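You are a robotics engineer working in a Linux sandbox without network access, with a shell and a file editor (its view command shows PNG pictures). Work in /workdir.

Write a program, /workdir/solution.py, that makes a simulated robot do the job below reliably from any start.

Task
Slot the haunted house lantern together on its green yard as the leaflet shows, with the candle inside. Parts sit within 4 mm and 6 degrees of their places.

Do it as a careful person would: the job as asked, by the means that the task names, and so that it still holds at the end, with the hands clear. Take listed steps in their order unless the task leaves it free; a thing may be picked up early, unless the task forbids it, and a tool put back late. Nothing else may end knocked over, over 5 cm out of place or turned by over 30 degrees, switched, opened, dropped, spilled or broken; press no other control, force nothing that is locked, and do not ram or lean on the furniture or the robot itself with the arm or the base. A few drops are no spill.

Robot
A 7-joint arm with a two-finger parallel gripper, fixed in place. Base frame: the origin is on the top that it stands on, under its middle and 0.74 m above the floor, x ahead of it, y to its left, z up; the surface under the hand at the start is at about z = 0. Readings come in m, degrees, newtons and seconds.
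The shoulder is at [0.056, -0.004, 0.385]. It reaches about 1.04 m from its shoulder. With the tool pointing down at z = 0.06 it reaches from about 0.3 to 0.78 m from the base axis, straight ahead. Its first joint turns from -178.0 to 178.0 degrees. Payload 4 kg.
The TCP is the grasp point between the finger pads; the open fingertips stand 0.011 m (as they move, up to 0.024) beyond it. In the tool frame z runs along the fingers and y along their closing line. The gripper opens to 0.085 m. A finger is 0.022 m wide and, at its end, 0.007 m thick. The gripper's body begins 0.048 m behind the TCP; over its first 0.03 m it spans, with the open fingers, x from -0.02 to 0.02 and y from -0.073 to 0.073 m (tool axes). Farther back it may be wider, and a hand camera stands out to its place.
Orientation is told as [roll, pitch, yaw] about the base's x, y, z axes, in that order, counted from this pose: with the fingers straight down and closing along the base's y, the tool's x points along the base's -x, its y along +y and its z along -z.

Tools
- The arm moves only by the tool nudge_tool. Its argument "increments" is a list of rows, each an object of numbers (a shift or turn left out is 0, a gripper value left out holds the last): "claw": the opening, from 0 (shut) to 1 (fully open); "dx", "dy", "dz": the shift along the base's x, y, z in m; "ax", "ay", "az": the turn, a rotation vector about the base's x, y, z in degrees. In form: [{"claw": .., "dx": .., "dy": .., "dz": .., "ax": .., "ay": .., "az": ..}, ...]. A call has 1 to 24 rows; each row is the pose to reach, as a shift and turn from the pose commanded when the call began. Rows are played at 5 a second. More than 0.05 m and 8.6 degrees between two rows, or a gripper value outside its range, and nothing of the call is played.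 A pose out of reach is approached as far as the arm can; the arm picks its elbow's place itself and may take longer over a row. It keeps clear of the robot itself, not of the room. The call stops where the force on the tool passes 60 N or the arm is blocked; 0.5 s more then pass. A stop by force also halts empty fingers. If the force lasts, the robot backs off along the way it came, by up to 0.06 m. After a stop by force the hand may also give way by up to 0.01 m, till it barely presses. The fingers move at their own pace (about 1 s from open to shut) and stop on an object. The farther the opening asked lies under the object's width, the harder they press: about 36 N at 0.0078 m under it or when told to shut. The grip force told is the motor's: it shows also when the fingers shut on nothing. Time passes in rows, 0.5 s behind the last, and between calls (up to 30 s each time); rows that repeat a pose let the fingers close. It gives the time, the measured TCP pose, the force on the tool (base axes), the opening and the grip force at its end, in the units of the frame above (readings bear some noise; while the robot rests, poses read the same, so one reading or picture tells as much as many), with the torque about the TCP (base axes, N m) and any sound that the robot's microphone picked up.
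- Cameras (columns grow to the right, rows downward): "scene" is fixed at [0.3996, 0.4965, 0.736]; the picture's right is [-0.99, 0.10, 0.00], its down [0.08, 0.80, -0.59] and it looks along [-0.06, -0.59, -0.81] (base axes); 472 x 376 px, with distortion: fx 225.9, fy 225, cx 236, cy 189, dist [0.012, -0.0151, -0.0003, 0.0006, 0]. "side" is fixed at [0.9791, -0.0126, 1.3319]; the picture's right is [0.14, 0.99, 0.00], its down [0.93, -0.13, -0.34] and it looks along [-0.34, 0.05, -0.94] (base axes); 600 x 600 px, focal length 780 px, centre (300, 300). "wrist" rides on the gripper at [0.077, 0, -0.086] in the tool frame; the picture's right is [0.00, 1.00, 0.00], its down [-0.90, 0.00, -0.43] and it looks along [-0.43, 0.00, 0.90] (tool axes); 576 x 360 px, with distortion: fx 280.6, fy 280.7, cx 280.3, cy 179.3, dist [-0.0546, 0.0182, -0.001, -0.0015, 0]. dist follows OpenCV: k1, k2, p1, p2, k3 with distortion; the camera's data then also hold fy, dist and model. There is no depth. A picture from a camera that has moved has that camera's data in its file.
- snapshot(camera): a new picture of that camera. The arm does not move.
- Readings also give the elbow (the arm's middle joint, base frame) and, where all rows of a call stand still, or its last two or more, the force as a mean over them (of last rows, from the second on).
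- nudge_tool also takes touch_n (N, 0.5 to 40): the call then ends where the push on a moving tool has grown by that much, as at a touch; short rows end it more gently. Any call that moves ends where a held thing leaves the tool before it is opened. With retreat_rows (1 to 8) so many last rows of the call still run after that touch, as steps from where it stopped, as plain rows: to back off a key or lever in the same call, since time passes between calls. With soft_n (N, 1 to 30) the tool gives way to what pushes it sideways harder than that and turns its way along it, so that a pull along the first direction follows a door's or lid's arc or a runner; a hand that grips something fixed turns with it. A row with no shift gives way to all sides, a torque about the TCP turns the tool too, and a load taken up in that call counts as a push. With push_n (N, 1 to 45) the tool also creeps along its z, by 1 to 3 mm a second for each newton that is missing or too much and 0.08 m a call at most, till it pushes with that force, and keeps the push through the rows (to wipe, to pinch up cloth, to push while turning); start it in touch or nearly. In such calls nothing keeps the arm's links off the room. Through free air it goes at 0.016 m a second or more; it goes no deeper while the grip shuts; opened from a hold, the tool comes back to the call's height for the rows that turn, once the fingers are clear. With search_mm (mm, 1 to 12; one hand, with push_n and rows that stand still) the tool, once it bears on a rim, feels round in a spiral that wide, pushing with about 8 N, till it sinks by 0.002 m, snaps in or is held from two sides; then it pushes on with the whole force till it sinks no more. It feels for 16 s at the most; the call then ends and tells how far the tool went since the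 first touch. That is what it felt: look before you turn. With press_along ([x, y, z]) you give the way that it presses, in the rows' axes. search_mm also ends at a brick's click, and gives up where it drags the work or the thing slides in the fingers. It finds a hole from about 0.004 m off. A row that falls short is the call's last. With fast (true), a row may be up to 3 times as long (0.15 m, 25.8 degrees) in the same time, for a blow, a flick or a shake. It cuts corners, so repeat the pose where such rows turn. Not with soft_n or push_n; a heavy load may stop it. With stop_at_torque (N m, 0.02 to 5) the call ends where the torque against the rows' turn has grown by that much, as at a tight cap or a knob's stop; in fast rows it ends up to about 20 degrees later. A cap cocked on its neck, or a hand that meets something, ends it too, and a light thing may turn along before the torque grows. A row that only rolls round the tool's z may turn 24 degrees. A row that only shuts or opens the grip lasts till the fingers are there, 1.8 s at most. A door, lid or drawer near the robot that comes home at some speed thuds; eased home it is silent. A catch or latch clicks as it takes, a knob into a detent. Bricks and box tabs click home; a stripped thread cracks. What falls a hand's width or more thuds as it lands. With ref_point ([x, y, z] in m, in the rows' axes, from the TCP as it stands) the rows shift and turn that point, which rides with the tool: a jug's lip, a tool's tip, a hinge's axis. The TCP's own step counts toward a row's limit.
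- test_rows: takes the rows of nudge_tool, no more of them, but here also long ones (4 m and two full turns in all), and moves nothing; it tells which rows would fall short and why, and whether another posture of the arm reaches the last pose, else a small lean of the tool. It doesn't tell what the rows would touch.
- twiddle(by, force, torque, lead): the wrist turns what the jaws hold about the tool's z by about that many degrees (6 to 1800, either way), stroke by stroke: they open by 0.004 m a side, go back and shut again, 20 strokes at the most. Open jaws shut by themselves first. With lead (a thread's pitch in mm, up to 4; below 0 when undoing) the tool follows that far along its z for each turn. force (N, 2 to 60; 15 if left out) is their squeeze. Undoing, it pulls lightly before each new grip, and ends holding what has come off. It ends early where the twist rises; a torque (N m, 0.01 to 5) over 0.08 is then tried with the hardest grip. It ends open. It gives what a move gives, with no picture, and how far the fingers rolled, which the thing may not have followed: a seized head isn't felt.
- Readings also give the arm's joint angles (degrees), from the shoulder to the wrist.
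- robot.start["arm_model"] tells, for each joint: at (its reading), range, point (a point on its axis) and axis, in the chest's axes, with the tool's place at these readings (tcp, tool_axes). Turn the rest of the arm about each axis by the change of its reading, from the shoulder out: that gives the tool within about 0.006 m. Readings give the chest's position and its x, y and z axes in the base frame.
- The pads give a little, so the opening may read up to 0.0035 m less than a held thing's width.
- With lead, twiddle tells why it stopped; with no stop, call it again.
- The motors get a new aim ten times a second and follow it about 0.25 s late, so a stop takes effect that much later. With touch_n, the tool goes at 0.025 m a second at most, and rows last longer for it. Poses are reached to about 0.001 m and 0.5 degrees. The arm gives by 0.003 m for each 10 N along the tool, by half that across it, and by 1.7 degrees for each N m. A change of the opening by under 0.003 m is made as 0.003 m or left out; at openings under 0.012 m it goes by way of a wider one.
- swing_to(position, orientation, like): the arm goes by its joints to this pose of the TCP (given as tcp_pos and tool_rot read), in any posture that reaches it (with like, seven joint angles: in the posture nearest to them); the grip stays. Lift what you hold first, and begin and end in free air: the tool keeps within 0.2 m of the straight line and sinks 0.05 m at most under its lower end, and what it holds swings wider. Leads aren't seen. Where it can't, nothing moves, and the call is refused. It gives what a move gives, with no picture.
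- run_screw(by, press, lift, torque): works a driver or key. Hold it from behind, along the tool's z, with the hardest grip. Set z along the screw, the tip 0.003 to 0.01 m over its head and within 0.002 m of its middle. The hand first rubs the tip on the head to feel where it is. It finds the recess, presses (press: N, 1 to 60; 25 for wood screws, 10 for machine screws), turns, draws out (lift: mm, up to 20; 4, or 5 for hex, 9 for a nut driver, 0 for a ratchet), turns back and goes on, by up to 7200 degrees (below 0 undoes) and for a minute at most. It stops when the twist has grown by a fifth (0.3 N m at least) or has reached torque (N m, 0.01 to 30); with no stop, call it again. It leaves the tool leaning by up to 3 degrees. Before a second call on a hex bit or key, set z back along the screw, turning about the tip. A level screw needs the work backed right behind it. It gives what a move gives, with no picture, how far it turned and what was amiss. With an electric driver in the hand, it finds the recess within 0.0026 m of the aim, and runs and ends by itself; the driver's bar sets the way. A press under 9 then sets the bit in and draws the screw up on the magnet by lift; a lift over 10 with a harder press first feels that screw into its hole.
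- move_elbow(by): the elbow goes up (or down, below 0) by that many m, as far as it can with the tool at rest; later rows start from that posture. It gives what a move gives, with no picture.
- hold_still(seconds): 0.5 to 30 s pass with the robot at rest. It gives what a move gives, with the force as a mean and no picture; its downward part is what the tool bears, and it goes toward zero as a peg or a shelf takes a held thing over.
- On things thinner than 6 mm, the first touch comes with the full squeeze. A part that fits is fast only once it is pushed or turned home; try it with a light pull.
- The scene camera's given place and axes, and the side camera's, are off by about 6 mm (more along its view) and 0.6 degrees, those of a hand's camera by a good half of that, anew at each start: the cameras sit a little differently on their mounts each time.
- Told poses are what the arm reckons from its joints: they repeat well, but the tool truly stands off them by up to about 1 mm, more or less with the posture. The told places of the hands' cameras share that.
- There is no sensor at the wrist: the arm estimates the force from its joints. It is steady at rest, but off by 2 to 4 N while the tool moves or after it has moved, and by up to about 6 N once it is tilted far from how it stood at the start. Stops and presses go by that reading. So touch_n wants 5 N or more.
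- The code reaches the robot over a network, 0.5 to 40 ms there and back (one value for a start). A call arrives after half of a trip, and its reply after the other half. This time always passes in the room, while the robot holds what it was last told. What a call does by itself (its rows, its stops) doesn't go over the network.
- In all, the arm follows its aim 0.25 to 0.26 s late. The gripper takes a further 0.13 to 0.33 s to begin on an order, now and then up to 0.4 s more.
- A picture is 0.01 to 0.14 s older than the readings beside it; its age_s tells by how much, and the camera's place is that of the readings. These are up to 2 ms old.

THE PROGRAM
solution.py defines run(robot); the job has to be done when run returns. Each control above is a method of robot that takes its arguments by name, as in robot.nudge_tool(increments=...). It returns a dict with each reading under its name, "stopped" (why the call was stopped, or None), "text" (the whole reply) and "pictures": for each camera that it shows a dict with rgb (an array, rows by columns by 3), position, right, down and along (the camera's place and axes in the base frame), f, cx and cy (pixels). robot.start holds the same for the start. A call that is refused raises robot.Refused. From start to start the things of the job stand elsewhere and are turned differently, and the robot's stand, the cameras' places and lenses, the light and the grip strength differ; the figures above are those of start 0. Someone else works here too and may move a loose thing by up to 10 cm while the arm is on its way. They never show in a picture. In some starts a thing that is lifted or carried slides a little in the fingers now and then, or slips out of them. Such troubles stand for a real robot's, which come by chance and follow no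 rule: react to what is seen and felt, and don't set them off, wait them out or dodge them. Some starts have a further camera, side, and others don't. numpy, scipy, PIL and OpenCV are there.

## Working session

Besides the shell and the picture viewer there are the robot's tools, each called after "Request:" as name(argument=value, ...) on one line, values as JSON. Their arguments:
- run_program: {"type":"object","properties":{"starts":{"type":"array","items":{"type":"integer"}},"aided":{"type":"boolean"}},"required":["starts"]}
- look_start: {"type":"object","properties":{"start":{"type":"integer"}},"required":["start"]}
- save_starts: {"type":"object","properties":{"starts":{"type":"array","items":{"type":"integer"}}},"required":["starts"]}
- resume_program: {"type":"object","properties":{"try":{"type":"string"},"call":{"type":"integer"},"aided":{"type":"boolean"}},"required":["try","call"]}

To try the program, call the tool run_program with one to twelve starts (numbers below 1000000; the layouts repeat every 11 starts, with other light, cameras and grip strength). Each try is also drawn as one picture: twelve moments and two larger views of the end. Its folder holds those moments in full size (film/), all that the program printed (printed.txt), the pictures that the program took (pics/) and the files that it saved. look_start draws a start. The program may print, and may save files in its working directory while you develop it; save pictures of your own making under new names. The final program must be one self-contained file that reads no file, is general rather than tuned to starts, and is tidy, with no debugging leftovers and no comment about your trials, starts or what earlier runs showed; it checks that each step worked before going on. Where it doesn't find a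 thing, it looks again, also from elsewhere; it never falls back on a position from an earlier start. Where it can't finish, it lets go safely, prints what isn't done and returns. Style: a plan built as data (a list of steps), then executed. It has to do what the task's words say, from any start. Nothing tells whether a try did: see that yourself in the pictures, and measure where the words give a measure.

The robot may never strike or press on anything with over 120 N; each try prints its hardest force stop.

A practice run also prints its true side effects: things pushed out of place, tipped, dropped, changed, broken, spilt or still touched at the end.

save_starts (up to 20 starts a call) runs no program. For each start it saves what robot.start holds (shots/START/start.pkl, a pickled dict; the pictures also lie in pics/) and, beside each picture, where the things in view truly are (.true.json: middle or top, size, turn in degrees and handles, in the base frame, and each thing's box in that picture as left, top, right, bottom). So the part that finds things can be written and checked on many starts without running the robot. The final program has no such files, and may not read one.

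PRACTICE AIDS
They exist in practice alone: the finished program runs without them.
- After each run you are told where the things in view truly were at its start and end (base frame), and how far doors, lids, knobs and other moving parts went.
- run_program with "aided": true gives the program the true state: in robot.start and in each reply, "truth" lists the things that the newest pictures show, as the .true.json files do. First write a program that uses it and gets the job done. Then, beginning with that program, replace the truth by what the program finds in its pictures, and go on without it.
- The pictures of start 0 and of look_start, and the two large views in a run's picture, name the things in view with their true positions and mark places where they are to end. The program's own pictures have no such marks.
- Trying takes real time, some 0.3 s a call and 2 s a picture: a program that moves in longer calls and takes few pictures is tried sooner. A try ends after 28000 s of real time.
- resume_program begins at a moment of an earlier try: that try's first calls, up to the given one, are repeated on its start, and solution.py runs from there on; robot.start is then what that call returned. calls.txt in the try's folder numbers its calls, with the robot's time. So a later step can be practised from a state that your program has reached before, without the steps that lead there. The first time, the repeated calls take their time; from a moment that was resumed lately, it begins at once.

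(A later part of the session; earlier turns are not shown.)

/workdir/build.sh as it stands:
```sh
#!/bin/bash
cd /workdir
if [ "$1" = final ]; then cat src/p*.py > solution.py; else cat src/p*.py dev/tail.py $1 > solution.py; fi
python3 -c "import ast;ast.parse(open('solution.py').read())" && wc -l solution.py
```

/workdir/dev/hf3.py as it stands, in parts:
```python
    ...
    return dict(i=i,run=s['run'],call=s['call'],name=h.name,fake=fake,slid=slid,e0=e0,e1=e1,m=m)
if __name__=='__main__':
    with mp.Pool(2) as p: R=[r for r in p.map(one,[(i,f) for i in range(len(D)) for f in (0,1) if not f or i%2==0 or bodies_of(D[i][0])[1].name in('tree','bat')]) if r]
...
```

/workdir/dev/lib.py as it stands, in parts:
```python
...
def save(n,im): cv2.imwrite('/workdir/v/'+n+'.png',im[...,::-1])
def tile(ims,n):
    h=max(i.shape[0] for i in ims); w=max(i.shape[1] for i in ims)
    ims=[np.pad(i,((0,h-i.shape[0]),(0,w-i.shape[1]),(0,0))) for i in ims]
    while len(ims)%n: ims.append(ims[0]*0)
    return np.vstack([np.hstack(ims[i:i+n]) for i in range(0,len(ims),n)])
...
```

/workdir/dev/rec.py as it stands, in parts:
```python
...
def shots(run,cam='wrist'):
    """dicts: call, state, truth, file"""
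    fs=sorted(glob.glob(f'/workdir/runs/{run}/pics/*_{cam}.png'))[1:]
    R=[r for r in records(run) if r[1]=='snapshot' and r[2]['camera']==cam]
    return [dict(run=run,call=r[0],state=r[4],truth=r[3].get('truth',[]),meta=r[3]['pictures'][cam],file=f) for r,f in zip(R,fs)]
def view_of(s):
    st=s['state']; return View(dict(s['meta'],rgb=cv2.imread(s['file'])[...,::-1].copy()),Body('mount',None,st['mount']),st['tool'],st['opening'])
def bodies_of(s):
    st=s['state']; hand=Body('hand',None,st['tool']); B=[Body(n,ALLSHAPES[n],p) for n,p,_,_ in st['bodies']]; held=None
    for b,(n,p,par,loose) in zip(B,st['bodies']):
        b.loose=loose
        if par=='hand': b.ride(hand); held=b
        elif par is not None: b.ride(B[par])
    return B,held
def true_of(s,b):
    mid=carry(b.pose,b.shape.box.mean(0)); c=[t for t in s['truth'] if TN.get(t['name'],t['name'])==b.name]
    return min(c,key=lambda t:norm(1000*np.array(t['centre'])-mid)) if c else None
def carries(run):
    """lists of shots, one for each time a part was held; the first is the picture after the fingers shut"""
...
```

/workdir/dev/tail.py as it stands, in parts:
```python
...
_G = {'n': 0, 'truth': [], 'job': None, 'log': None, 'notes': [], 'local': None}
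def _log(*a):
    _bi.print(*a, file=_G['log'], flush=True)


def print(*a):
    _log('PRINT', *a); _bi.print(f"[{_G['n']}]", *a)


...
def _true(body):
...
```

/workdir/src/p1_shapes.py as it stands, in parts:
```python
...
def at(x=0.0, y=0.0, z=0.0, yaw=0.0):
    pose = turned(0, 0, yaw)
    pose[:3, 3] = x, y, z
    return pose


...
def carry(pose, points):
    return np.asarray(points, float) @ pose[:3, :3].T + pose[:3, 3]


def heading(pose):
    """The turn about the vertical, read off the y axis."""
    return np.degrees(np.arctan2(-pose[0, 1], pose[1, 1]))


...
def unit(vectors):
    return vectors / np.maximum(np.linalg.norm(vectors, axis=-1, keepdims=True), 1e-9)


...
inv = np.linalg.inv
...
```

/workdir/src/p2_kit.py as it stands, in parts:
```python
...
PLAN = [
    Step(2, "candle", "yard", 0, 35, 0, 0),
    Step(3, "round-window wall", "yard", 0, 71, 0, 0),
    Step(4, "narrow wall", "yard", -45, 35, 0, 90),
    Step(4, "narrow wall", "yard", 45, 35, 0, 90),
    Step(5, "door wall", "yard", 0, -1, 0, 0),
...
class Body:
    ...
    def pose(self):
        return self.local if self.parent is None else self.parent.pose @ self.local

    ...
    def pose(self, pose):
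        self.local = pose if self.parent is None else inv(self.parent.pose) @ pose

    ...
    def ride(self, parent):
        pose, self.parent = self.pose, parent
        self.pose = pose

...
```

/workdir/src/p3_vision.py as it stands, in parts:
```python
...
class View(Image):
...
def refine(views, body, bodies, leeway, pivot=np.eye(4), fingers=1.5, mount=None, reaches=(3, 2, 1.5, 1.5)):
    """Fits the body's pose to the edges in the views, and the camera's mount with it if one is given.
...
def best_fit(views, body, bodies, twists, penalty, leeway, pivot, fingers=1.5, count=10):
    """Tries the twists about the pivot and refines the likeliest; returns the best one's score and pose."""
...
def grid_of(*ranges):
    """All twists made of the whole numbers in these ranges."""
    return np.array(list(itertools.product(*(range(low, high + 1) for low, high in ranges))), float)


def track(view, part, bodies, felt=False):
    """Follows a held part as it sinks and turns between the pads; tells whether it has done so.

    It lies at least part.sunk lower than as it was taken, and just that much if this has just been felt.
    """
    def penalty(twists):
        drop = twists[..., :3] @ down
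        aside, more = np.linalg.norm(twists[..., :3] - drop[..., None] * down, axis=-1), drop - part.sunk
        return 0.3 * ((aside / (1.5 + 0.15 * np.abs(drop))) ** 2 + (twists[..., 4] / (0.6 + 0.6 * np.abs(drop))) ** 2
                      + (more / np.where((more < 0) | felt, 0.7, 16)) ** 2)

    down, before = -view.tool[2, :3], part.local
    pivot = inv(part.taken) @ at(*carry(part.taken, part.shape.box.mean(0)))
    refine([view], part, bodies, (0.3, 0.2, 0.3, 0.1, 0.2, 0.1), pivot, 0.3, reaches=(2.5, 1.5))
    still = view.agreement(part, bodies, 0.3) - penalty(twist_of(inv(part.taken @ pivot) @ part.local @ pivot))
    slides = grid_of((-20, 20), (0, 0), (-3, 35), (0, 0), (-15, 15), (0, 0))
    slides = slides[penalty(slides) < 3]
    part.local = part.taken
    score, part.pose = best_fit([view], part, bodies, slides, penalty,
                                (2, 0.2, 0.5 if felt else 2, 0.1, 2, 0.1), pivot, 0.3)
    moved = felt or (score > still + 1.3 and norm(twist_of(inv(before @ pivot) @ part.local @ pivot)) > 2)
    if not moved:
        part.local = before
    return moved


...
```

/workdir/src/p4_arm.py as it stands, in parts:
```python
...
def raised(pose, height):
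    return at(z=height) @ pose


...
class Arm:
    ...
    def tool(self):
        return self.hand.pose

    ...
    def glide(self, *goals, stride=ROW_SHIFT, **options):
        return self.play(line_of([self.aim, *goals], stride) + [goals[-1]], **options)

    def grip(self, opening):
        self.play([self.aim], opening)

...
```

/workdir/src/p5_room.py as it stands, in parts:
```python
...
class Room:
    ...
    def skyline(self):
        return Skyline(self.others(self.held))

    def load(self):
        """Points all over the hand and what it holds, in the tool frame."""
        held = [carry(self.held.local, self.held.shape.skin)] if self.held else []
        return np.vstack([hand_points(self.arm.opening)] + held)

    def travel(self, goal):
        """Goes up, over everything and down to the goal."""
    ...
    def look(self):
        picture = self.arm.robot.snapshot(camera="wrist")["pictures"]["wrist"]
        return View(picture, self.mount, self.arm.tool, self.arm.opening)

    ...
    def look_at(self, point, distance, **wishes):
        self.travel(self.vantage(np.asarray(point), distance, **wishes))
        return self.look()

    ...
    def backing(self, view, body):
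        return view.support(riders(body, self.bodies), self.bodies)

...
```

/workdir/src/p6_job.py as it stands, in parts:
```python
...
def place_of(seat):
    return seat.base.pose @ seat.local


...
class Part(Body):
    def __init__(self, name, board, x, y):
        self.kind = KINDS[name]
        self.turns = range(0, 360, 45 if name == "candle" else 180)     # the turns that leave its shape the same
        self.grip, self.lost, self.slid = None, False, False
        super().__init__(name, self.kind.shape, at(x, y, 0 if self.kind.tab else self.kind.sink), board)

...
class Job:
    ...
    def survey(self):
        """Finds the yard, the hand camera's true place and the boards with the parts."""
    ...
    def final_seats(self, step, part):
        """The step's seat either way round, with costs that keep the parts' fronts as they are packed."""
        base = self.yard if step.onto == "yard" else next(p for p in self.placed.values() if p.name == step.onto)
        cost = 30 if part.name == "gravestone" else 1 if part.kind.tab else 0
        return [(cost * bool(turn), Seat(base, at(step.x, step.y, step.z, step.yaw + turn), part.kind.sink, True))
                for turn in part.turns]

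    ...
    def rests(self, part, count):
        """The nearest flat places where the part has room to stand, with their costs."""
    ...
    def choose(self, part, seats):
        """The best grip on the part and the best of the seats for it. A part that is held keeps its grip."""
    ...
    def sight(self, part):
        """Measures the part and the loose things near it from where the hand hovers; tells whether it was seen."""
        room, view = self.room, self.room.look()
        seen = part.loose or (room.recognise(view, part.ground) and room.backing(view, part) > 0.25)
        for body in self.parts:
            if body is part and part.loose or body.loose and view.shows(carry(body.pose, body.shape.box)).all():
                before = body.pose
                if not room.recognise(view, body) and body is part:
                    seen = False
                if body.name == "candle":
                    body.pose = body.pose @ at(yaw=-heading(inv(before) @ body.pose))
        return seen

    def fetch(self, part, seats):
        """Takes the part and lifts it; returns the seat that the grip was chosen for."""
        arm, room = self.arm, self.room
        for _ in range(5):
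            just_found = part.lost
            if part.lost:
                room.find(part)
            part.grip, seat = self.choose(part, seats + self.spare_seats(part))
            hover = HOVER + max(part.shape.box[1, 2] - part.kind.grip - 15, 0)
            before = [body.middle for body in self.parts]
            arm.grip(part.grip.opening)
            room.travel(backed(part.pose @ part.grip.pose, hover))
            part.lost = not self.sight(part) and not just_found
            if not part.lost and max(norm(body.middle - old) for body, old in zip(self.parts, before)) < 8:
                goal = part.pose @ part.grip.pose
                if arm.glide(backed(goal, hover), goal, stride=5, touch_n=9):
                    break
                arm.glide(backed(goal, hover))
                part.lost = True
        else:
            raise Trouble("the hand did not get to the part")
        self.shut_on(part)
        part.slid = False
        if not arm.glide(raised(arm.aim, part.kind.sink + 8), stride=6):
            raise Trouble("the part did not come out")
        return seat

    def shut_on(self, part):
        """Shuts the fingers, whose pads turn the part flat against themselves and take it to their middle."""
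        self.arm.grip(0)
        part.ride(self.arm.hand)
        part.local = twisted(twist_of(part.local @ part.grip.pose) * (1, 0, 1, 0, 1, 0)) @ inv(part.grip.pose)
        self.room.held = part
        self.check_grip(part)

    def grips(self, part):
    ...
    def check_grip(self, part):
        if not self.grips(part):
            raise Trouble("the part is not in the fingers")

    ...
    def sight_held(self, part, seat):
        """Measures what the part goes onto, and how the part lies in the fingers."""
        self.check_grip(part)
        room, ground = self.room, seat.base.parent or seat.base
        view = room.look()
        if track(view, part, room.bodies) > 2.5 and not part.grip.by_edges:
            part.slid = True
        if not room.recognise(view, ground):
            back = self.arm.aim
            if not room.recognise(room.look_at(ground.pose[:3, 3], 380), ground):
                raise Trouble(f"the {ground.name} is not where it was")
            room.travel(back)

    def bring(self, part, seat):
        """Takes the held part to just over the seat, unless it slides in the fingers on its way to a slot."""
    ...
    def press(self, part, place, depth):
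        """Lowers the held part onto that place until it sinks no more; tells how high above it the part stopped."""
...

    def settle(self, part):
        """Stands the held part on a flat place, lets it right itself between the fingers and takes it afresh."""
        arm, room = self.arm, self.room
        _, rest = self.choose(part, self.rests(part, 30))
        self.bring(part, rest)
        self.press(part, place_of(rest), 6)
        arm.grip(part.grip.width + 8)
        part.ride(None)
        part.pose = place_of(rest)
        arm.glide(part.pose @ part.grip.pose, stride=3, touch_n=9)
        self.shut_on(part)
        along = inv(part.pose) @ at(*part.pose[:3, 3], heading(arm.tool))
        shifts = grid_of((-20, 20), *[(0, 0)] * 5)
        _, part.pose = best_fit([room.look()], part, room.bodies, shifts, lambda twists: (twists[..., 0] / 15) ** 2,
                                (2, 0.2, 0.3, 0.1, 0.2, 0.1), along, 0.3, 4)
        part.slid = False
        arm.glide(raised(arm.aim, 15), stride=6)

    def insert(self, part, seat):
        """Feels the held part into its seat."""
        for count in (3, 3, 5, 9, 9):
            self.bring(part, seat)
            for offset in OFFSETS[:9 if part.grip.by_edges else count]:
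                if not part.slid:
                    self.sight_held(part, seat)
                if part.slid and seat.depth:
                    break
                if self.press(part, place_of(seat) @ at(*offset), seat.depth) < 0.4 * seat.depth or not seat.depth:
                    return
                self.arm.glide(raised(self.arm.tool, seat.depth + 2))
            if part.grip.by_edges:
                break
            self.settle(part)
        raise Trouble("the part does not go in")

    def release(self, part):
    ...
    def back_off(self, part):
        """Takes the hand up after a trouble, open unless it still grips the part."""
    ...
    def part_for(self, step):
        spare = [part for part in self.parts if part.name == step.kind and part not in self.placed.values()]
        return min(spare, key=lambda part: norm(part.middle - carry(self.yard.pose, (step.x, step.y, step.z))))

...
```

```bash
cd /workdir; cp -r src /tmp/src_ctx4; python3 - <<'E'
import re
p='src/p3_vision.py'; s=open(p).read()
s=s.replace("""    slides = slides[penalty(slides) < 3]
""","""    slides = slides[(penalty(slides) < 3) & (slides[:, :3] @ down < part.sunk + 22)]
""")
open(p,'w').write(s)
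p='src/p6_job.py'; s=open(p).read()
s=s.replace("""        self.grip, self.lost, self.slid = None, False, False
""","""        self.grip, self.taken, self.sunk = None, None, 0.0
        self.lost, self.slid = False, False
""")
s=s.replace("""room.backing(view, part) > 0.25)""","""room.backing(view, part) > 0.15)""")
s=s.replace("""        self.shut_on(part)
        part.slid = False
        if not arm""","""        self.shut_on(part)
        if not arm""")
s=s.replace("""        self.room.held = part
        self.check_grip(part)
""","""        self.room.held, part.taken, part.sunk, part.slid = part, part.local, 0.0, False
        self.check_grip(part)
""")
s=s.replace("""        if track(view, part, room.bodies) > 2.5 and not part.grip.by_edges:
            part.slid = True
""","""        if part.grip.by_edges:
            refine([view], part, room.bodies, (3, 3, 3, 3, 3, 3), part.axes, 0.3)
        elif track(view, part, room.bodies):
            part.slid = True
""")
old=s[s.index("    def settle(self, part):"):s.index("    def insert(self, part, seat):")]
new='''    def settle(self, part):
        """Stands the held part on a flat place to learn how it lies; one with a broad foot rights itself there."""
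        arm, room, middle = self.arm, self.room, part.shape.box.mean(0)
        _, rest = self.choose(part, self.rests(part, 30))
        self.bring(part, rest)
        self.press(part, place_of(rest), 6)
        if 0 < part.kind.tab < 24:
            part.sunk = carry(arm.tool @ part.taken, middle)[2] - carry(place_of(rest), middle)[2]
            track(room.look(), part, room.bodies, felt=True)
        else:
            arm.grip(part.grip.width + 8)
            part.ride(None)
            part.pose = place_of(rest)
            arm.glide(part.pose @ part.grip.pose, stride=3, touch_n=9)
            self.shut_on(part)
            along = inv(part.pose) @ at(*part.pose[:3, 3], heading(arm.tool))
            _, part.pose = best_fit([room.look()], part, room.bodies, grid_of((-20, 20), *[(0, 0)] * 5),
                                    lambda twists: (twists[..., 0] / 15) ** 2, (2, 0.2, 0.3, 0.1, 0.2, 0.1), along, 0.3)
            part.taken = part.local
        part.slid = False
        arm.glide(raised(arm.aim, 15), stride=6)

'''
s=s.replace(old,new)
s=s.replace("< 0.4 * seat.depth or not seat.depth","< 0.7 * seat.depth or not seat.depth")
open(p,'w').write(s)
E
cat > dev/hf4.py <<'E'
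exec(open('/workdir/dev/rec.py').read())
# candle and roof tracking on the 010 records, also with a prior that is off
for run in [f'010_start{i}' for i in (15,17,19,21,23,25)]:
    for c in carries(run):
        for s in c[:2]:
            B,h=bodies_of(s)
            if h.name not in ('candle',): continue
            t=true_of(s,h)
            if not t: continue
            v=view_of(s); mid=h.shape.box.mean(0); fx=unit(v.tool[:3,0]*(1,1,0))
            err=lambda: (lambda e: np.array([e@fx,e[2],t['tilt']-np.degrees(np.arccos(min(h.pose[2,2],1)))]).round(1))(1000*np.array(t['centre'])-carry(h.pose,mid))
            p0=h.pose; out=[]
            for d in (0,4,9,15,-3):
                h.pose=at(z=d)@p0; h.taken=h.local; h.sunk=0; e0=err(); m=track(v,h,B); out.append(f'{d}:{int(m)} {err()}')
            print(run,s['call'],h.name,*out,flush=True)
E
export OMP_NUM_THREADS=1 OPENBLAS_NUM_THREADS=1; time python3 dev/hf4.py
```

```text
010_start15 39 candle 0:0 [-0.  -0.  -0.2] 4:1 [-0.1 -0.4 -0.7] 9:1 [-0.1 -0.4 -0.7] 15:1 [-0.1 -0.4 -0.7] -3:1 [ 2.1  1.3 -1.9]
010_start15 41 candle 0:0 [-0.3 -0.4 -0.2] 4:1 [-0.3 -0.8 -0.8] 9:1 [-0.3 -0.8 -0.7] 15:1 [-0.3 -0.8 -0.7] -3:1 [ 1.6  0.7 -2. ]
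010_start17 40 candle 0:0 [ 0.7 -0.7 -0.1] 4:1 [ 0.7 -0.2 -0.4] 9:1 [ 0.7 -0.2 -0.4] 15:1 [ 0.7 -0.2 -0.4] -3:1 [ 0.8  0.  -0.5]
010_start17 42 candle 0:0 [ 0.8  0.1 -0.1] 4:1 [ 0.8  0.5 -0.5] 9:1 [ 0.8  0.6 -0.5] 15:1 [ 0.8  0.5 -0.5] -3:1 [ 1.   0.9 -0.5]
010_start19 40 candle 0:0 [ 0.6  0.1 -0.2] 4:1 [ 0.4 -0.5 -0.6] 9:1 [ 0.4 -0.5 -0.6] 15:1 [ 0.4 -0.5 -0.6] -3:1 [ 1.9  0.6 -2.1]
010_start19 42 candle 0:0 [ 0.8  0.9 -0.2] 4:1 [ 0.5  0.1 -0.1] 9:1 [ 0.5  0.2 -0.1] 15:1 [ 0.5  0.2 -0.1] -3:1 [ -0.2  27.2 -18.7]
010_start21 40 candle 0:0 [-0.  -0.3 -0.1] 4:1 [-0.1 -0.8 -0.4] 9:1 [-0.1 -0.8 -0.4] 15:1 [-0.1 -0.8 -0.4] -3:1 [ 1.6  0.5 -2.1]
010_start21 42 candle 0:0 [-0.2  0.6 -0.1] 4:1 [-0.4 -0.1 -0.4] 9:1 [-0.4 -0.1 -0.4] 15:1 [-0.3 -0.  -0.4] -3:1 [ 1.3  1.3 -2.2]
010_start23 41 candle 0:0 [ 0.4 -0.3 -0.3] 4:1 [ 0.7 -0.  -0.7] 9:1 [ 0.7 -0.  -0.7] 15:1 [ 0.6 -0.  -0.7] -3:1 [ 0.9  0.3 -0.8]
010_start23 43 candle 0:0 [-0.3 -0.6 -0.2] 4:1 [-0.1 -0.3 -0.3] 9:1 [-0.1 -0.3 -0.3] 15:1 [-0.1 -0.4 -0.3] -3:1 [ 0.1 -0.  -0.3]
010_start25 46 candle 0:0 [-0.1  0.7 -0.1] 4:1 [-0.1 -0.  -0.4] 9:1 [ 1.5  1.3 -2.3] 15:1 [ 1.5  1.3 -2.3] -3:1 [ 1.5  1.3 -2.3]
010_start25 48 candle 0:0 [-0.1  0.2 -0.1] 4:1 [-0.1 -0.6 -0.5] 9:1 [-0.2 -0.7 -0.5] 15:1 [-0.1 -0.6 -0.5] -3:1 [  0.2  28.5 -18.7]
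real	1m25.171s
user	1m21.740s
sys	0m3.196s
```

```bash
cd /workdir; grep -l -i "left the\|leaves\|slipp" runs/*/log.txt runs/*/printed.txt 2>/dev/null | head; f=$(grep -l -i "left the\|leaves\|slipp" runs/*/log.txt | head -1); grep -n -i -B7 -A6 "left the\|leaves\|slipp" $f | grep -v snapshot | sed 's/ q=\[[^]]*\]//' | cut -c1-260 | head -30
```

```text
runs/009_start12/log.txt
169-recognise roof True [633.8 221.4  28.   39.6] back=0.68 TRUE-est [ 0.6  0.3 -0. ] yaw -0.6 tilt 0 cpu=0.4
170-confirms roof True back=0.68 paint=0.82 TRUE-est [ 0.6  0.3 -0. ] yaw -0.6 tilt 0
171-  [119] nudge 13 {'touch_n': 9} t=200 p=[633.7 221.8  95.4] r=[0.0, -0.3, -140.5] F=[2.3, -1.8, 0.3] w=56.0  
172-  [120] nudge 1  t=201 p=[633.7 221.8  95.6] r=[0.0, -0.2, -140.5] F=[2.4, -1.7, 0.6] w=27.6  
174-  [122] nudge 4  t=203 p=[634.  221.2 111.8] r=[0.0, -0.2, -140.5] F=[1.6, -0.8, -1.9] w=27.6  
175:  [123] nudge 11  t=204 p=[601.7 178.3 192.4] r=[0.2, 0.2, -138.9] F=[1.0, -0.7, -1.6] w=0.0 STOP stopped in row 4: the held thing left the tool; the commanded pose is now the measured one 
176-PRINT Step 6, roof: the arm was stopped on its way.
177-  [124] nudge 1  t=206 p=[601.8 177.9 192.6] r=[0.2, 0.1, -138.9] F=[1.4, -0.4, -1.7] w=56.4  
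178-  [125] nudge 5  t=207 p=[601.7 178.1 246.7] r=[0.2, 0.2, -138.9] F=[3.1, 0.2, -0.5] w=56.4  
179-  [126] nudge 4  t=209 p=[571.5 156.5 226.9] r=[0.1, 9.9, -139.0] F=[1.6, 0.3, 0.6] w=56.4  
181-recognise fittings board True [710.5 207.5  20.   39.6] back=1.00 TRUE-est [ 0.1 -0.7 -0. ] yaw -0.6 tilt 0 cpu=0.3
```

```bash
cd /workdir; cat > dev/drops.py <<'E'


def _run(robot):
    job = Job(robot); arm, room = job.arm, job.room
    job.survey()
    rng = np.random.default_rng(int(abs(job.yard.pose[0, 3]) * 1000))
    steps = [PLAN[i] for i in rng.permutation(12)[:6]]
    for step in steps:
        part = job.part_for(step)
        try:
            seats = job.final_seats(step._replace(onto='yard'), part)
            seat = job.fetch(part, seats)
            lift = room.skyline().lift(carry(place_of(seat), part.shape.skin))
            goal = raised(place_of(seat) @ inv(part.local), lift)
            f = rng.choice([0.0, 0.1, 0.2, 0.5, 1.0])
            way = arm.reach.way(arm.aim, goal)
            goal = way[int(round(f * (len(way) - 1)))]
            goal = raised(goal, max(room.skyline().lift(carry(goal, room.load())), 0))
            room.travel(goal)
            arm.grip(min(part.grip.width + 10, 85))
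            part.ride(None); room.held = None
            arm.glide(raised(arm.aim, 50))
            _log('DROP', part.name, f, part.middle)
            spot = np.r_[part.middle[:2], 30]
            part.pose = at(*spot[:2], 80)
            for k in range(3):
                room.look_at(spot, 330, yaw=heading(arm.tool) + 120 * (k > 0))
            _log('SEEN', _G['n'], part.name, *spot.round(1), _true(part))
        except Trouble as e:
            print(e)
            job.back_off(part)
            if room.held:
                arm.grip(60); part.ride(None); room.held = None
        job.parts.remove(part); room.bodies.remove(part)
E
./build.sh dev/drops.py
```

```text
1620 solution.py
```

Request:
run_program(starts=[0,2,3,5,7,8], aided=true)

```text
start 0: the program ran to its end; ended at 254 s after 125 calls; force stops 0; side effects: none; picture: runs/011_start0/film.png
truly, at the start (base frame, m): lantern yard middle [0.488, 0.067, 0.011], turned 46.0 degrees; round-window wall middle [0.272, -0.036, 0.055], turned 44.0 degrees; narrow wall middle [0.19, -0.115, 0.055], turned 44.0 degrees; narrow wall middle [0.709, 0.315, 0.055], turned 45.0 degrees; door wall middle [0.317, -0.082, 0.055], turned 44.0 degrees; rooftop bat middle [0.361, -0.128, 0.035], turned 44.0 degrees; bare tree middle [0.663, 0.361, 0.069], turned 45.0 degrees; gravestone middle [0.755, 0.269, 0.036], turned 45.0 degrees; gravestone middle [0.278, -0.208, 0.036], turned 44.0 degrees; picket fence middle [0.234, -0.162, 0.034], turned 44.0 degrees; picket fence middle [0.405, -0.174, 0.034], turned 44.0 degrees; battery candle middle [0.702, 0.159, 0.05], turned 45.0 degrees; tower roof middle [0.61, 0.258, 0.06], turned 45.0 degrees; lantern parts board middle [0.3,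 -0.143, 0.01], turned 44.0 degrees
truly, at the end (base frame, m): lantern yard middle [0.488, 0.067, 0.011], turned 46.0 degrees; round-window wall middle [0.31, 0.0, 0.07], turned 45.0 degrees; narrow wall middle [0.188, -0.115, 0.055], turned 44.0 degrees; narrow wall middle [0.709, 0.315, 0.055], turned 45.0 degrees; door wall middle [0.315, -0.082, 0.055], turned 44.0 degrees; rooftop bat middle [0.359, -0.127, 0.035], turned 44.0 degrees; bare tree middle [0.662, 0.361, 0.069], turned 45.0 degrees; gravestone middle [0.755, 0.269, 0.036], turned 45.0 degrees; gravestone middle [0.277, -0.207, 0.036], turned 44.0 degrees; picket fence middle [0.307, -0.112, 0.049], turned 47.0 degrees; picket fence middle [0.459, -0.104, 0.035], turned 44.0 degrees; battery candle middle [0.702, 0.159, 0.05], turned 45.0 degrees; tower roof middle [0.61, 0.258, 0.06], turned 45.0 degrees; lantern parts board middle [0.298, -0.143, 0.01], turned 44.0 degrees; lantern leaflet middle [0.257, 0.297, 0.133], turned 56.0 degrees
[97] the narrow wall is not to be seen
[123] the part did not come out

start 2: the program ran to its end; ended at 270 s after 137 calls; force stops 0; side effects: none; picture: runs/011_start2/film.png
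truly, at the start (base frame, m): lantern yard middle [0.41, 0.33, 0.011], turned 90.0 degrees; round-window wall middle [0.334, 0.12, 0.055], turned 89.0 degrees; narrow wall middle [0.331, 0.005, 0.055], turned 89.0 degrees; narrow wall middle [0.383, 0.664, 0.055], turned 83.0 degrees; door wall middle [0.398, 0.118, 0.055], turned 89.0 degrees; rooftop bat middle [0.462, 0.117, 0.035], turned 89.0 degrees; bare tree middle [0.318, 0.672, 0.069], turned 83.0 degrees; gravestone middle [0.448, 0.657, 0.036], turned 83.0 degrees; gravestone middle [0.459, 0.002, 0.036], turned 89.0 degrees; picket fence middle [0.395, 0.003, 0.034], turned 89.0 degrees; picket fence middle [0.526, 0.116, 0.034], turned 89.0 degrees; battery candle middle [0.474, 0.538, 0.05], turned 83.0 degrees; tower roof middle [0.341, 0.558, 0.06], turned 83.0 degrees; lantern leaflet middle [0.083, 0.383, 0.133], turned 104.0 degrees; lantern fittings board middle [0.407, 0.602, 0.01], turned 83.0 degrees
truly, at the end (base frame, m): lantern yard middle [0.41, 0.33, 0.011], turned 90.0 degrees; round-window wall middle [0.334, 0.12, 0.061], turned 90.0 degrees; narrow wall middle [0.331, 0.005, 0.055], turned 89.0 degrees; narrow wall middle [0.383, 0.664, 0.055], turned 83.0 degrees; door wall middle [0.349, 0.225, 0.025], turned 89.0 degrees; rooftop bat middle [0.462, 0.117, 0.035], turned 89.0 degrees; bare tree middle [0.318, 0.672, 0.069], turned 83.0 degrees; gravestone middle [0.395, 0.535, 0.023], turned -151.0 degrees; picket fence middle [0.395, 0.003, 0.034], turned 89.0 degrees; picket fence middle [0.521, 0.144, 0.049], turned 89.0 degrees; battery candle middle [0.474, 0.538, 0.05], turned 83.0 degrees; tower roof middle [0.375, 0.331, 0.062], turned 92.0 degrees; lantern fittings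 board middle [0.407, 0.602, 0.01], turned 83.0 degrees; lantern leaflet middle [0.083, 0.383, 0.133], turned 104.0 degrees

start 3: the program ran to its end; ended at 320 s after 149 calls; force stops 0; side effects: none; picture: runs/011_start3/film.png
truly, at the start (base frame, m): lantern yard middle [0.476, -0.033, 0.011], turned 50.0 degrees; round-window wall middle [0.247, -0.106, 0.055], turned 44.0 degrees; narrow wall middle [0.165, -0.186, 0.055], turned 44.0 degrees; narrow wall middle [0.705, 0.237, 0.055], turned 48.0 degrees; door wall middle [0.292, -0.152, 0.055], turned 44.0 degrees; rooftop bat middle [0.337, -0.197, 0.035], turned 44.0 degrees; bare tree middle [0.656, 0.281, 0.069], turned 48.0 degrees; gravestone middle [0.754, 0.194, 0.036], turned 48.0 degrees; gravestone middle [0.254, -0.278, 0.036], turned 44.0 degrees; picket fence middle [0.21, -0.232, 0.034], turned 44.0 degrees; picket fence middle [0.381, -0.243, 0.034], turned 44.0 degrees; battery candle middle [0.707, 0.082, 0.05], turned 48.0 degrees; tower roof middle [0.609, 0.175, 0.06], turned 48.0 degrees; lantern leaflet middle [0.276, 0.244, 0.133], turned 36.0 degrees; lantern fittings board middle [0.688, 0.173, 0.01], turned 48.0 degrees
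truly, at the end (base frame, m): lantern yard middle [0.476, -0.033, 0.011], turned 50.0 degrees; round-window wall middle [0.422, 0.013, 0.057], turned 50.0 degrees; narrow wall middle [0.165, -0.186, 0.055], turned 44.0 degrees; narrow wall middle [0.762, 0.36, 0.05], turned -118.0 degrees; door wall middle [0.292, -0.152, 0.055], turned 44.0 degrees; rooftop bat middle [0.451, -0.012, 0.025], turned 51.0 degrees; bare tree middle [0.567, 0.205, 0.053], turned 52.0 degrees; gravestone middle [0.754, 0.194, 0.036], turned 48.0 degrees; gravestone middle [0.256, -0.279, 0.036], turned 45.0 degrees; picket fence middle [0.24, -0.288, 0.049], turned -107.0 degrees; picket fence middle [0.481, -0.136, 0.051], turned 46.0 degrees; battery candle middle [0.707, 0.082, 0.05], turned 48.0 degrees; tower roof middle [0.609, 0.175, 0.06], turned 48.0 degrees; lantern leaflet middle [0.276, 0.244, 0.133], turned 36.0 degrees; lantern fittings board middle [0.688, 0.173, 0.01], turned 48.0 degrees; lantern parts board middle [0.276, -0.213, 0.01], turned 44.0 degrees

start 5: the program ran to its end; ended at 279 s after 138 calls; force stops 0; side effects: none; picture: runs/011_start5/film.png
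truly, at the start (base frame, m): lantern yard middle [0.523, 0.014, 0.011], turned 45.0 degrees; round-window wall middle [0.315, -0.085, 0.055], turned 43.0 degrees; narrow wall middle [0.231, -0.163, 0.055], turned 43.0 degrees; narrow wall middle [0.733, 0.268, 0.055], turned 50.0 degrees; door wall middle [0.359, -0.132, 0.055], turned 43.0 degrees; rooftop bat middle [0.402, -0.179, 0.035], turned 43.0 degrees; bare tree middle [0.683, 0.311, 0.069], turned 50.0 degrees; gravestone middle [0.783, 0.227, 0.036], turned 50.0 degrees; gravestone middle [0.318, -0.257, 0.036], turned 43.0 degrees; picket fence middle [0.275, -0.21, 0.034], turned 43.0 degrees; picket fence middle [0.446, -0.226, 0.034], turned 43.0 degrees; battery candle middle [0.741, 0.113, 0.05], turned 50.0 degrees; tower roof middle [0.64, 0.203, 0.06], turned 50.0 degrees; lantern leaflet middle [0.277, 0.22, 0.133], turned 39.0 degrees; lantern fittings board middle [0.719, 0.203, 0.01], turned 50.0 degrees
truly, at the end (base frame, m): lantern yard middle [0.523, 0.014, 0.011], turned 45.0 degrees; round-window wall middle [0.473, 0.064, 0.057], turned 45.0 degrees; narrow wall middle [0.261, -0.141, 0.07], turned 54.0 degrees; narrow wall middle [0.733, 0.268, 0.055], turned 50.0 degrees; door wall middle [0.359, -0.132, 0.055], turned 43.0 degrees; rooftop bat middle [0.504, 0.035, 0.025], turned 45.0 degrees; bare tree middle [0.683, 0.311, 0.069], turned 50.0 degrees; gravestone middle [0.783, 0.227, 0.036], turned 50.0 degrees; gravestone middle [0.318, -0.258, 0.036], turned 43.0 degrees; picket fence middle [0.275, -0.21, 0.034], turned 43.0 degrees; picket fence middle [0.524, -0.132, 0.021], turned 83.0 degrees; battery candle middle [0.651, 0.101, 0.036], turned 39.0 degrees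; tower roof middle [0.64, 0.203, 0.06], turned 50.0 degrees; lantern parts board middle [0.341, -0.193, 0.01], turned 43.0 degrees

start 7: the program ran to its end; ended at 285 s after 138 calls; force stops 0; side effects: none; picture: runs/011_start7/film.png
truly, at the start (base frame, m): lantern yard middle [0.494, 0.014, 0.011], turned 49.0 degrees; round-window wall middle [0.297, -0.091, 0.055], turned 46.0 degrees; narrow wall middle [0.217, -0.174, 0.055], turned 46.0 degrees; narrow wall middle [0.742, 0.276, 0.055], turned 48.0 degrees; door wall middle [0.343, -0.136, 0.055], turned 46.0 degrees; rooftop bat middle [0.389, -0.18, 0.035], turned 46.0 degrees; bare tree middle [0.693, 0.321, 0.069], turned 48.0 degrees; gravestone middle [0.791, 0.233, 0.036], turned 48.0 degrees; gravestone middle [0.309, -0.263, 0.036], turned 46.0 degrees; picket fence middle [0.263, -0.219, 0.034], turned 46.0 degrees; picket fence middle [0.435, -0.225, 0.034], turned 46.0 degrees; battery candle middle [0.743, 0.121, 0.05], turned 48.0 degrees; tower roof middle [0.646, 0.215, 0.06], turned 48.0 degrees; lantern leaflet middle [0.284, 0.226, 0.133], turned 33.0 degrees; lantern fittings board middle [0.725, 0.212, 0.01], turned 48.0 degrees
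truly, at the end (base frame, m): lantern yard middle [0.464, -0.022, 0.011], turned 48.0 degrees; round-window wall middle [0.381, -0.001, 0.072], turned 54.0 degrees; narrow wall middle [0.407, -0.031, 0.057], turned 138.0 degrees; narrow wall middle [0.468, 0.035, 0.057], turned 138.0 degrees; door wall middle [0.331, -0.15, 0.055], turned 47.0 degrees; rooftop bat middle [0.378, -0.193, 0.035], turned 48.0 degrees; bare tree middle [0.693, 0.321, 0.069], turned 48.0 degrees; gravestone middle [0.791, 0.233, 0.036], turned 48.0 degrees; gravestone middle [0.318, -0.224, 0.051], turned 48.0 degrees; picket fence middle [0.253, -0.235, 0.034], turned 48.0 degrees; picket fence middle [0.425, -0.236, 0.034], turned 47.0 degrees; battery candle middle [0.743, 0.121, 0.05], turned 48.0 degrees; tower roof middle [0.505, 0.082, 0.062], turned 48.0 degrees; lantern parts board middle [0.318, -0.213, 0.01], turned 48.0 degrees; lantern leaflet middle [0.284, 0.226, 0.133], turned 33.0 degrees
[136] the part did not come out

start 8: the program ran to its end; ended at 284 s after 140 calls; force stops 0; side effects: none; picture: runs/011_start8/film.png
truly, at the start (base frame, m): lantern yard middle [0.513, 0.036, 0.011], turned 56.0 degrees; round-window wall middle [0.298, -0.075, 0.055], turned 41.0 degrees; narrow wall middle [0.211, -0.15, 0.055], turned 41.0 degrees; narrow wall middle [0.745, 0.279, 0.055], turned 45.0 degrees; door wall middle [0.34, -0.123, 0.055], turned 41.0 degrees; rooftop bat middle [0.382, -0.171, 0.035], turned 41.0 degrees; bare tree middle [0.698, 0.326, 0.069], turned 45.0 degrees; gravestone middle [0.79, 0.233, 0.036], turned 45.0 degrees; gravestone middle [0.296, -0.247, 0.036], turned 41.0 degrees; picket fence middle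 [0.254, -0.198, 0.034], turned 41.0 degrees; picket fence middle [0.424, -0.219, 0.034], turned 41.0 degrees; battery candle middle [0.737, 0.124, 0.05], turned 45.0 degrees; tower roof middle [0.646, 0.223, 0.06], turned 45.0 degrees; lantern parts board middle [0.321, -0.183, 0.01], turned 41.0 degrees; lantern fittings board middle [0.724, 0.216, 0.01], turned 45.0 degrees; lantern leaflet middle [0.322, 0.285, 0.133], turned 58.0 degrees
truly, at the end (base frame, m): lantern yard middle [0.513, 0.036, 0.011], turned 56.0 degrees; round-window wall middle [0.392, -0.014, 0.025], turned 74.0 degrees; narrow wall middle [0.2, -0.096, 0.018], turned 41.0 degrees; narrow wall middle [0.661, 0.092, 0.025], turned -53.0 degrees; door wall middle [0.478, 0.062, 0.031], turned 55.0 degrees; rooftop bat middle [0.489, 0.053, 0.025], turned 56.0 degrees; bare tree middle [0.698, 0.326, 0.069], turned 45.0 degrees; gravestone middle [0.79, 0.233, 0.036], turned 45.0 degrees; gravestone middle [0.331, -0.206, 0.051], turned 42.0 degrees; picket fence middle [0.254, -0.198, 0.034], turned 41.0 degrees; picket fence middle [0.424, -0.219, 0.034], turned 41.0 degrees; battery candle middle [0.737, 0.124, 0.05], turned 45.0 degrees; tower roof middle [0.646, 0.223, 0.06], turned 45.0 degrees; lantern fittings board middle [0.724, 0.216, 0.01], turned 45.0 degrees; lantern leaflet middle [0.322, 0.285, 0.133], turned 58.0 degrees
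```

```bash
cd /workdir; grep -h "^SEEN\|^DROP\|PRINT" runs/011_*/log.txt | grep -v DROP | cut -c1-110; grep -n "STOP\|yard" runs/011_start7/log.txt | sed 's/ q=\[[^]]*\]//' | cut -c1-200 | tail -22
cat > dev/d1.py <<'E'
exec(open('/workdir/dev/rec.py').read())
def drops(runs):
    out=[]
    for run in runs:
        S={s['call']:s for s in shots(run)}; calls=sorted(S)
        for l in open(f'/workdir/runs/{run}/log.txt'):
            m=re.match(r'SEEN (\d+) ([a-z\- ]+?) (-?[\d.]+) (-?[\d.]+) 30',l)
            if m:
                i=calls.index(int(m[1])); out.append(dict(name=m[2],spot=np.array([float(m[3]),float(m[4]),30]),shots=[S[c] for c in calls[i-2:i+1]],run=run))
    return out
if __name__=='__main__':
    D=drops(sorted(os.path.basename(p) for p in glob.glob('/workdir/runs/011_*')))
    ims=[]
    for i,d in enumerate(D):
        v=view_of(d['shots'][0]); im=np.clip((np.maximum(v.rgb,0)/200)**0.7*255,0,255).astype(np.uint8)[10:240,150:410].copy()
        cv2.putText(im,f"{i} {d['name']}",(2,12),0,0.45,(255,255,0),1); ims.append(im)
    save('drops',tile(ims,7)); print(len(D))
E
python3 dev/d1.py
```

```text
SEEN 49 fence 451.0 -105.5 30.0 TRUE-est [  8.    1.5 -59. ] yaw 45.0 tilt 2/0
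SEEN 66 round-window wall 313.4 2.6 30.0 TRUE-est [ -2.4  -2.6 -45. ] yaw 44.0 tilt 0/0
SEEN 84 tree 662.8 361.9 30.0 TRUE-est [ -0.8  -0.9 -60.2] yaw 45.0 tilt 0/0
PRINT the narrow wall is not to be seen
SEEN 116 fence 305.8 -116.1 30.0 TRUE-est [  3.2   4.1 -45. ] yaw 47.0 tilt 0/0
PRINT the part did not come out
SEEN 48 roof 374.8 329.2 30.0 TRUE-est [  0.2   1.8 -50. ] yaw -88.0 tilt 0/0
SEEN 66 door wall 403.8 223.5 30.0 TRUE-est [-54.8   1.5 -90. ] yaw 89.0 tilt 90/0
SEEN 84 round-window wall 334.4 171.7 30.0 TRUE-est [ -0.4 -51.7 -54. ] yaw -90.0 tilt 38/0
SEEN 102 gravestone 443.4 108.1 30.0 TRUE-est [  0.6   0.9 -44.5] yaw 89.0 tilt 0/0
SEEN 119 fence 521.4 143.2 30.0 TRUE-est [ -0.4   0.8 -45. ] yaw 89.0 tilt 0/0
SEEN 137 gravestone 430.6 571.5 30.0 TRUE-est [-35.6 -36.5 -72.5] yaw 29.0 tilt 90/0
SEEN 55 fence 480.9 -136.3 30.0 TRUE-est [  0.1   0.3 -43. ] yaw 46.0 tilt 0/0
SEEN 74 tree 588.8 184.2 30.0 TRUE-est [-21.8  20.8 -76.2] yaw 52.0 tilt 36/0
SEEN 92 bat 475.4 -32.9 30.0 TRUE-est [-24.4  20.9 -70. ] yaw 51.0 tilt 90/0
SEEN 112 fence 253.8 -218.3 30.0 TRUE-est [-13.8 -69.7 -45. ] yaw 73.0 tilt 167/0
SEEN 131 narrow wall 676.3 210.9 30.0 TRUE-est [ 85.7 149.1 -65. ] yaw 62.0 tilt 180/0
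SEEN 149 round-window wall 421.3 13.4 30.0 TRUE-est [  0.7  -0.4 -58. ] yaw 50.0 tilt 0/0
SEEN 49 round-window wall 473.2 64.4 30.0 TRUE-est [ -0.2  -0.4 -58. ] yaw 45.0 tilt 0/0
SEEN 67 fence 537.3 -108.0 30.0 TRUE-est [-13.3 -24.  -73. ] yaw 83.0 tilt 69/0
SEEN 85 candle 633.4 79.9 30.0 TRUE-est [ 17.6  21.1 -58. ] yaw 39.0 tilt 58/0
SEEN 101 narrow wall 259.8 -141.6 30.0 TRUE-est [  1.2   0.6 -45. ] yaw 54.0 tilt 0/0
SEEN 119 bat 523.3 14.9 30.0 TRUE-est [-19.3  20.1 -70. ] yaw 45.0 tilt 90/0
SEEN 138 gravestone 318.2 -257.2 30.0 TRUE-est [ -0.2  -0.8 -59.5] yaw 43.0 tilt 0/0
SEEN 51 narrow wall 497.4 70.7 30.0 TRUE-est [ -0.4   0.3 -58. ] yaw -41.0 tilt 0/0
SEEN 71 narrow wall 438.0 3.5 30.0 TRUE-est [ -1.    0.5 -58. ] yaw -41.0 tilt 0/0
SEEN 90 gravestone 327.5 -209.5 30.0 TRUE-est [  0.5   0.5 -44.5] yaw 46.0 tilt 0/0
SEEN 109 round-window wall 439.6 60.8 30.0 TRUE-est [ -3.6   1.2 -43. ] yaw 48.0 tilt 0/0
SEEN 127 roof 470.1 42.5 30.0 TRUE-est [ 34.9  39.5 -50. ] yaw 48.0 tilt 0/0
PRINT the part did not come out
SEEN 51 narrow wall 230.9 -137.4 30.0 TRUE-est [-30.9  41.4 -97. ] yaw 41.0 tilt 108/0
SEEN 68 round-window wall 376.5 0.5 30.0 TRUE-est [ 15.5 -14.5 -90. ] yaw 74.0 tilt 90/0
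SEEN 86 bat 513.0 36.6 30.0 TRUE-est [-24.   16.4 -70. ] yaw 56.0 tilt 90/0
SEEN 104 door wall 514.9 35.0 30.0 TRUE-est [-36.9  27.  -84. ] yaw 55.0 tilt 90/0
SEEN 122 gravestone 331.7 -206.9 30.0 TRUE-est [ -0.7   0.9 -44.5] yaw 42.0 tilt 0/0
SEEN 140 narrow wall 627.5 186.3 30.0 TRUE-est [ 33.5 -94.3 -90. ] yaw -53.0 tilt 92/0
9:recognise yard True [493.1  10.8  12.8  48.3] back=1.00 TRUE-est [3.  1.4 9.2] yaw 0.7 tilt 0/0 cpu=2.2
20:calibrate True mount [ 76.8   -0.18 -94.67 -20.31 -19.93  88.34] yard [493.47  13.74  21.62  -0.     0.    48.39] TRUE-est [ 0.5 -0.2  0.4] yaw 0.6 tilt 0/0
37:== narrow wall grip [ -1.   0.  75. -16.   0. 179.] w=6.0 seat yard [45. 35.  0. 90.] final=True cpu=0.7
61:== narrow wall grip [ -2.   0.  74.   0. -30.   0.] w=6.0 seat yard [-45.  35.   0.  90.] final=True cpu=0.3
86:== gravestone grip [  0.  -0.  35.   0.  -0. 180.] w=6.0 seat yard [-94.  50.   0.  -0.] final=True cpu=0.2
110:== round-window wall grip [  1.  -0.  75.  16.  -0. 179.] w=6.0 seat yard [ 0. 71.  0. -0.] final=True cpu=0.4
134:== roof grip [  0.  -0.  64.   0.  -0. 180.] w=28 seat yard [ 0. 35. 85. -0.] final=True cpu=0.7
158:== bat grip [ -0. -15.  33.  24. -24.  88.] w=72 seat yard [ 0.  0. 72. -0.] final=True cpu=1.0
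164:== bat grip [ -0. -15.  33.  24. -24.  88.] w=72 seat yard [ 0.  0. 72. -0.] final=True cpu=0.6
172:  [136] nudge 5  t=281 p=[ 392.2 -205.2   73.4] r=[0.0, -29.8, 137.6] F=[1.9, -2.7, -1.4] w=29.6 STOP stopped in row 4: the held thing left the tool; the commanded pose is now the measured one 
33
```

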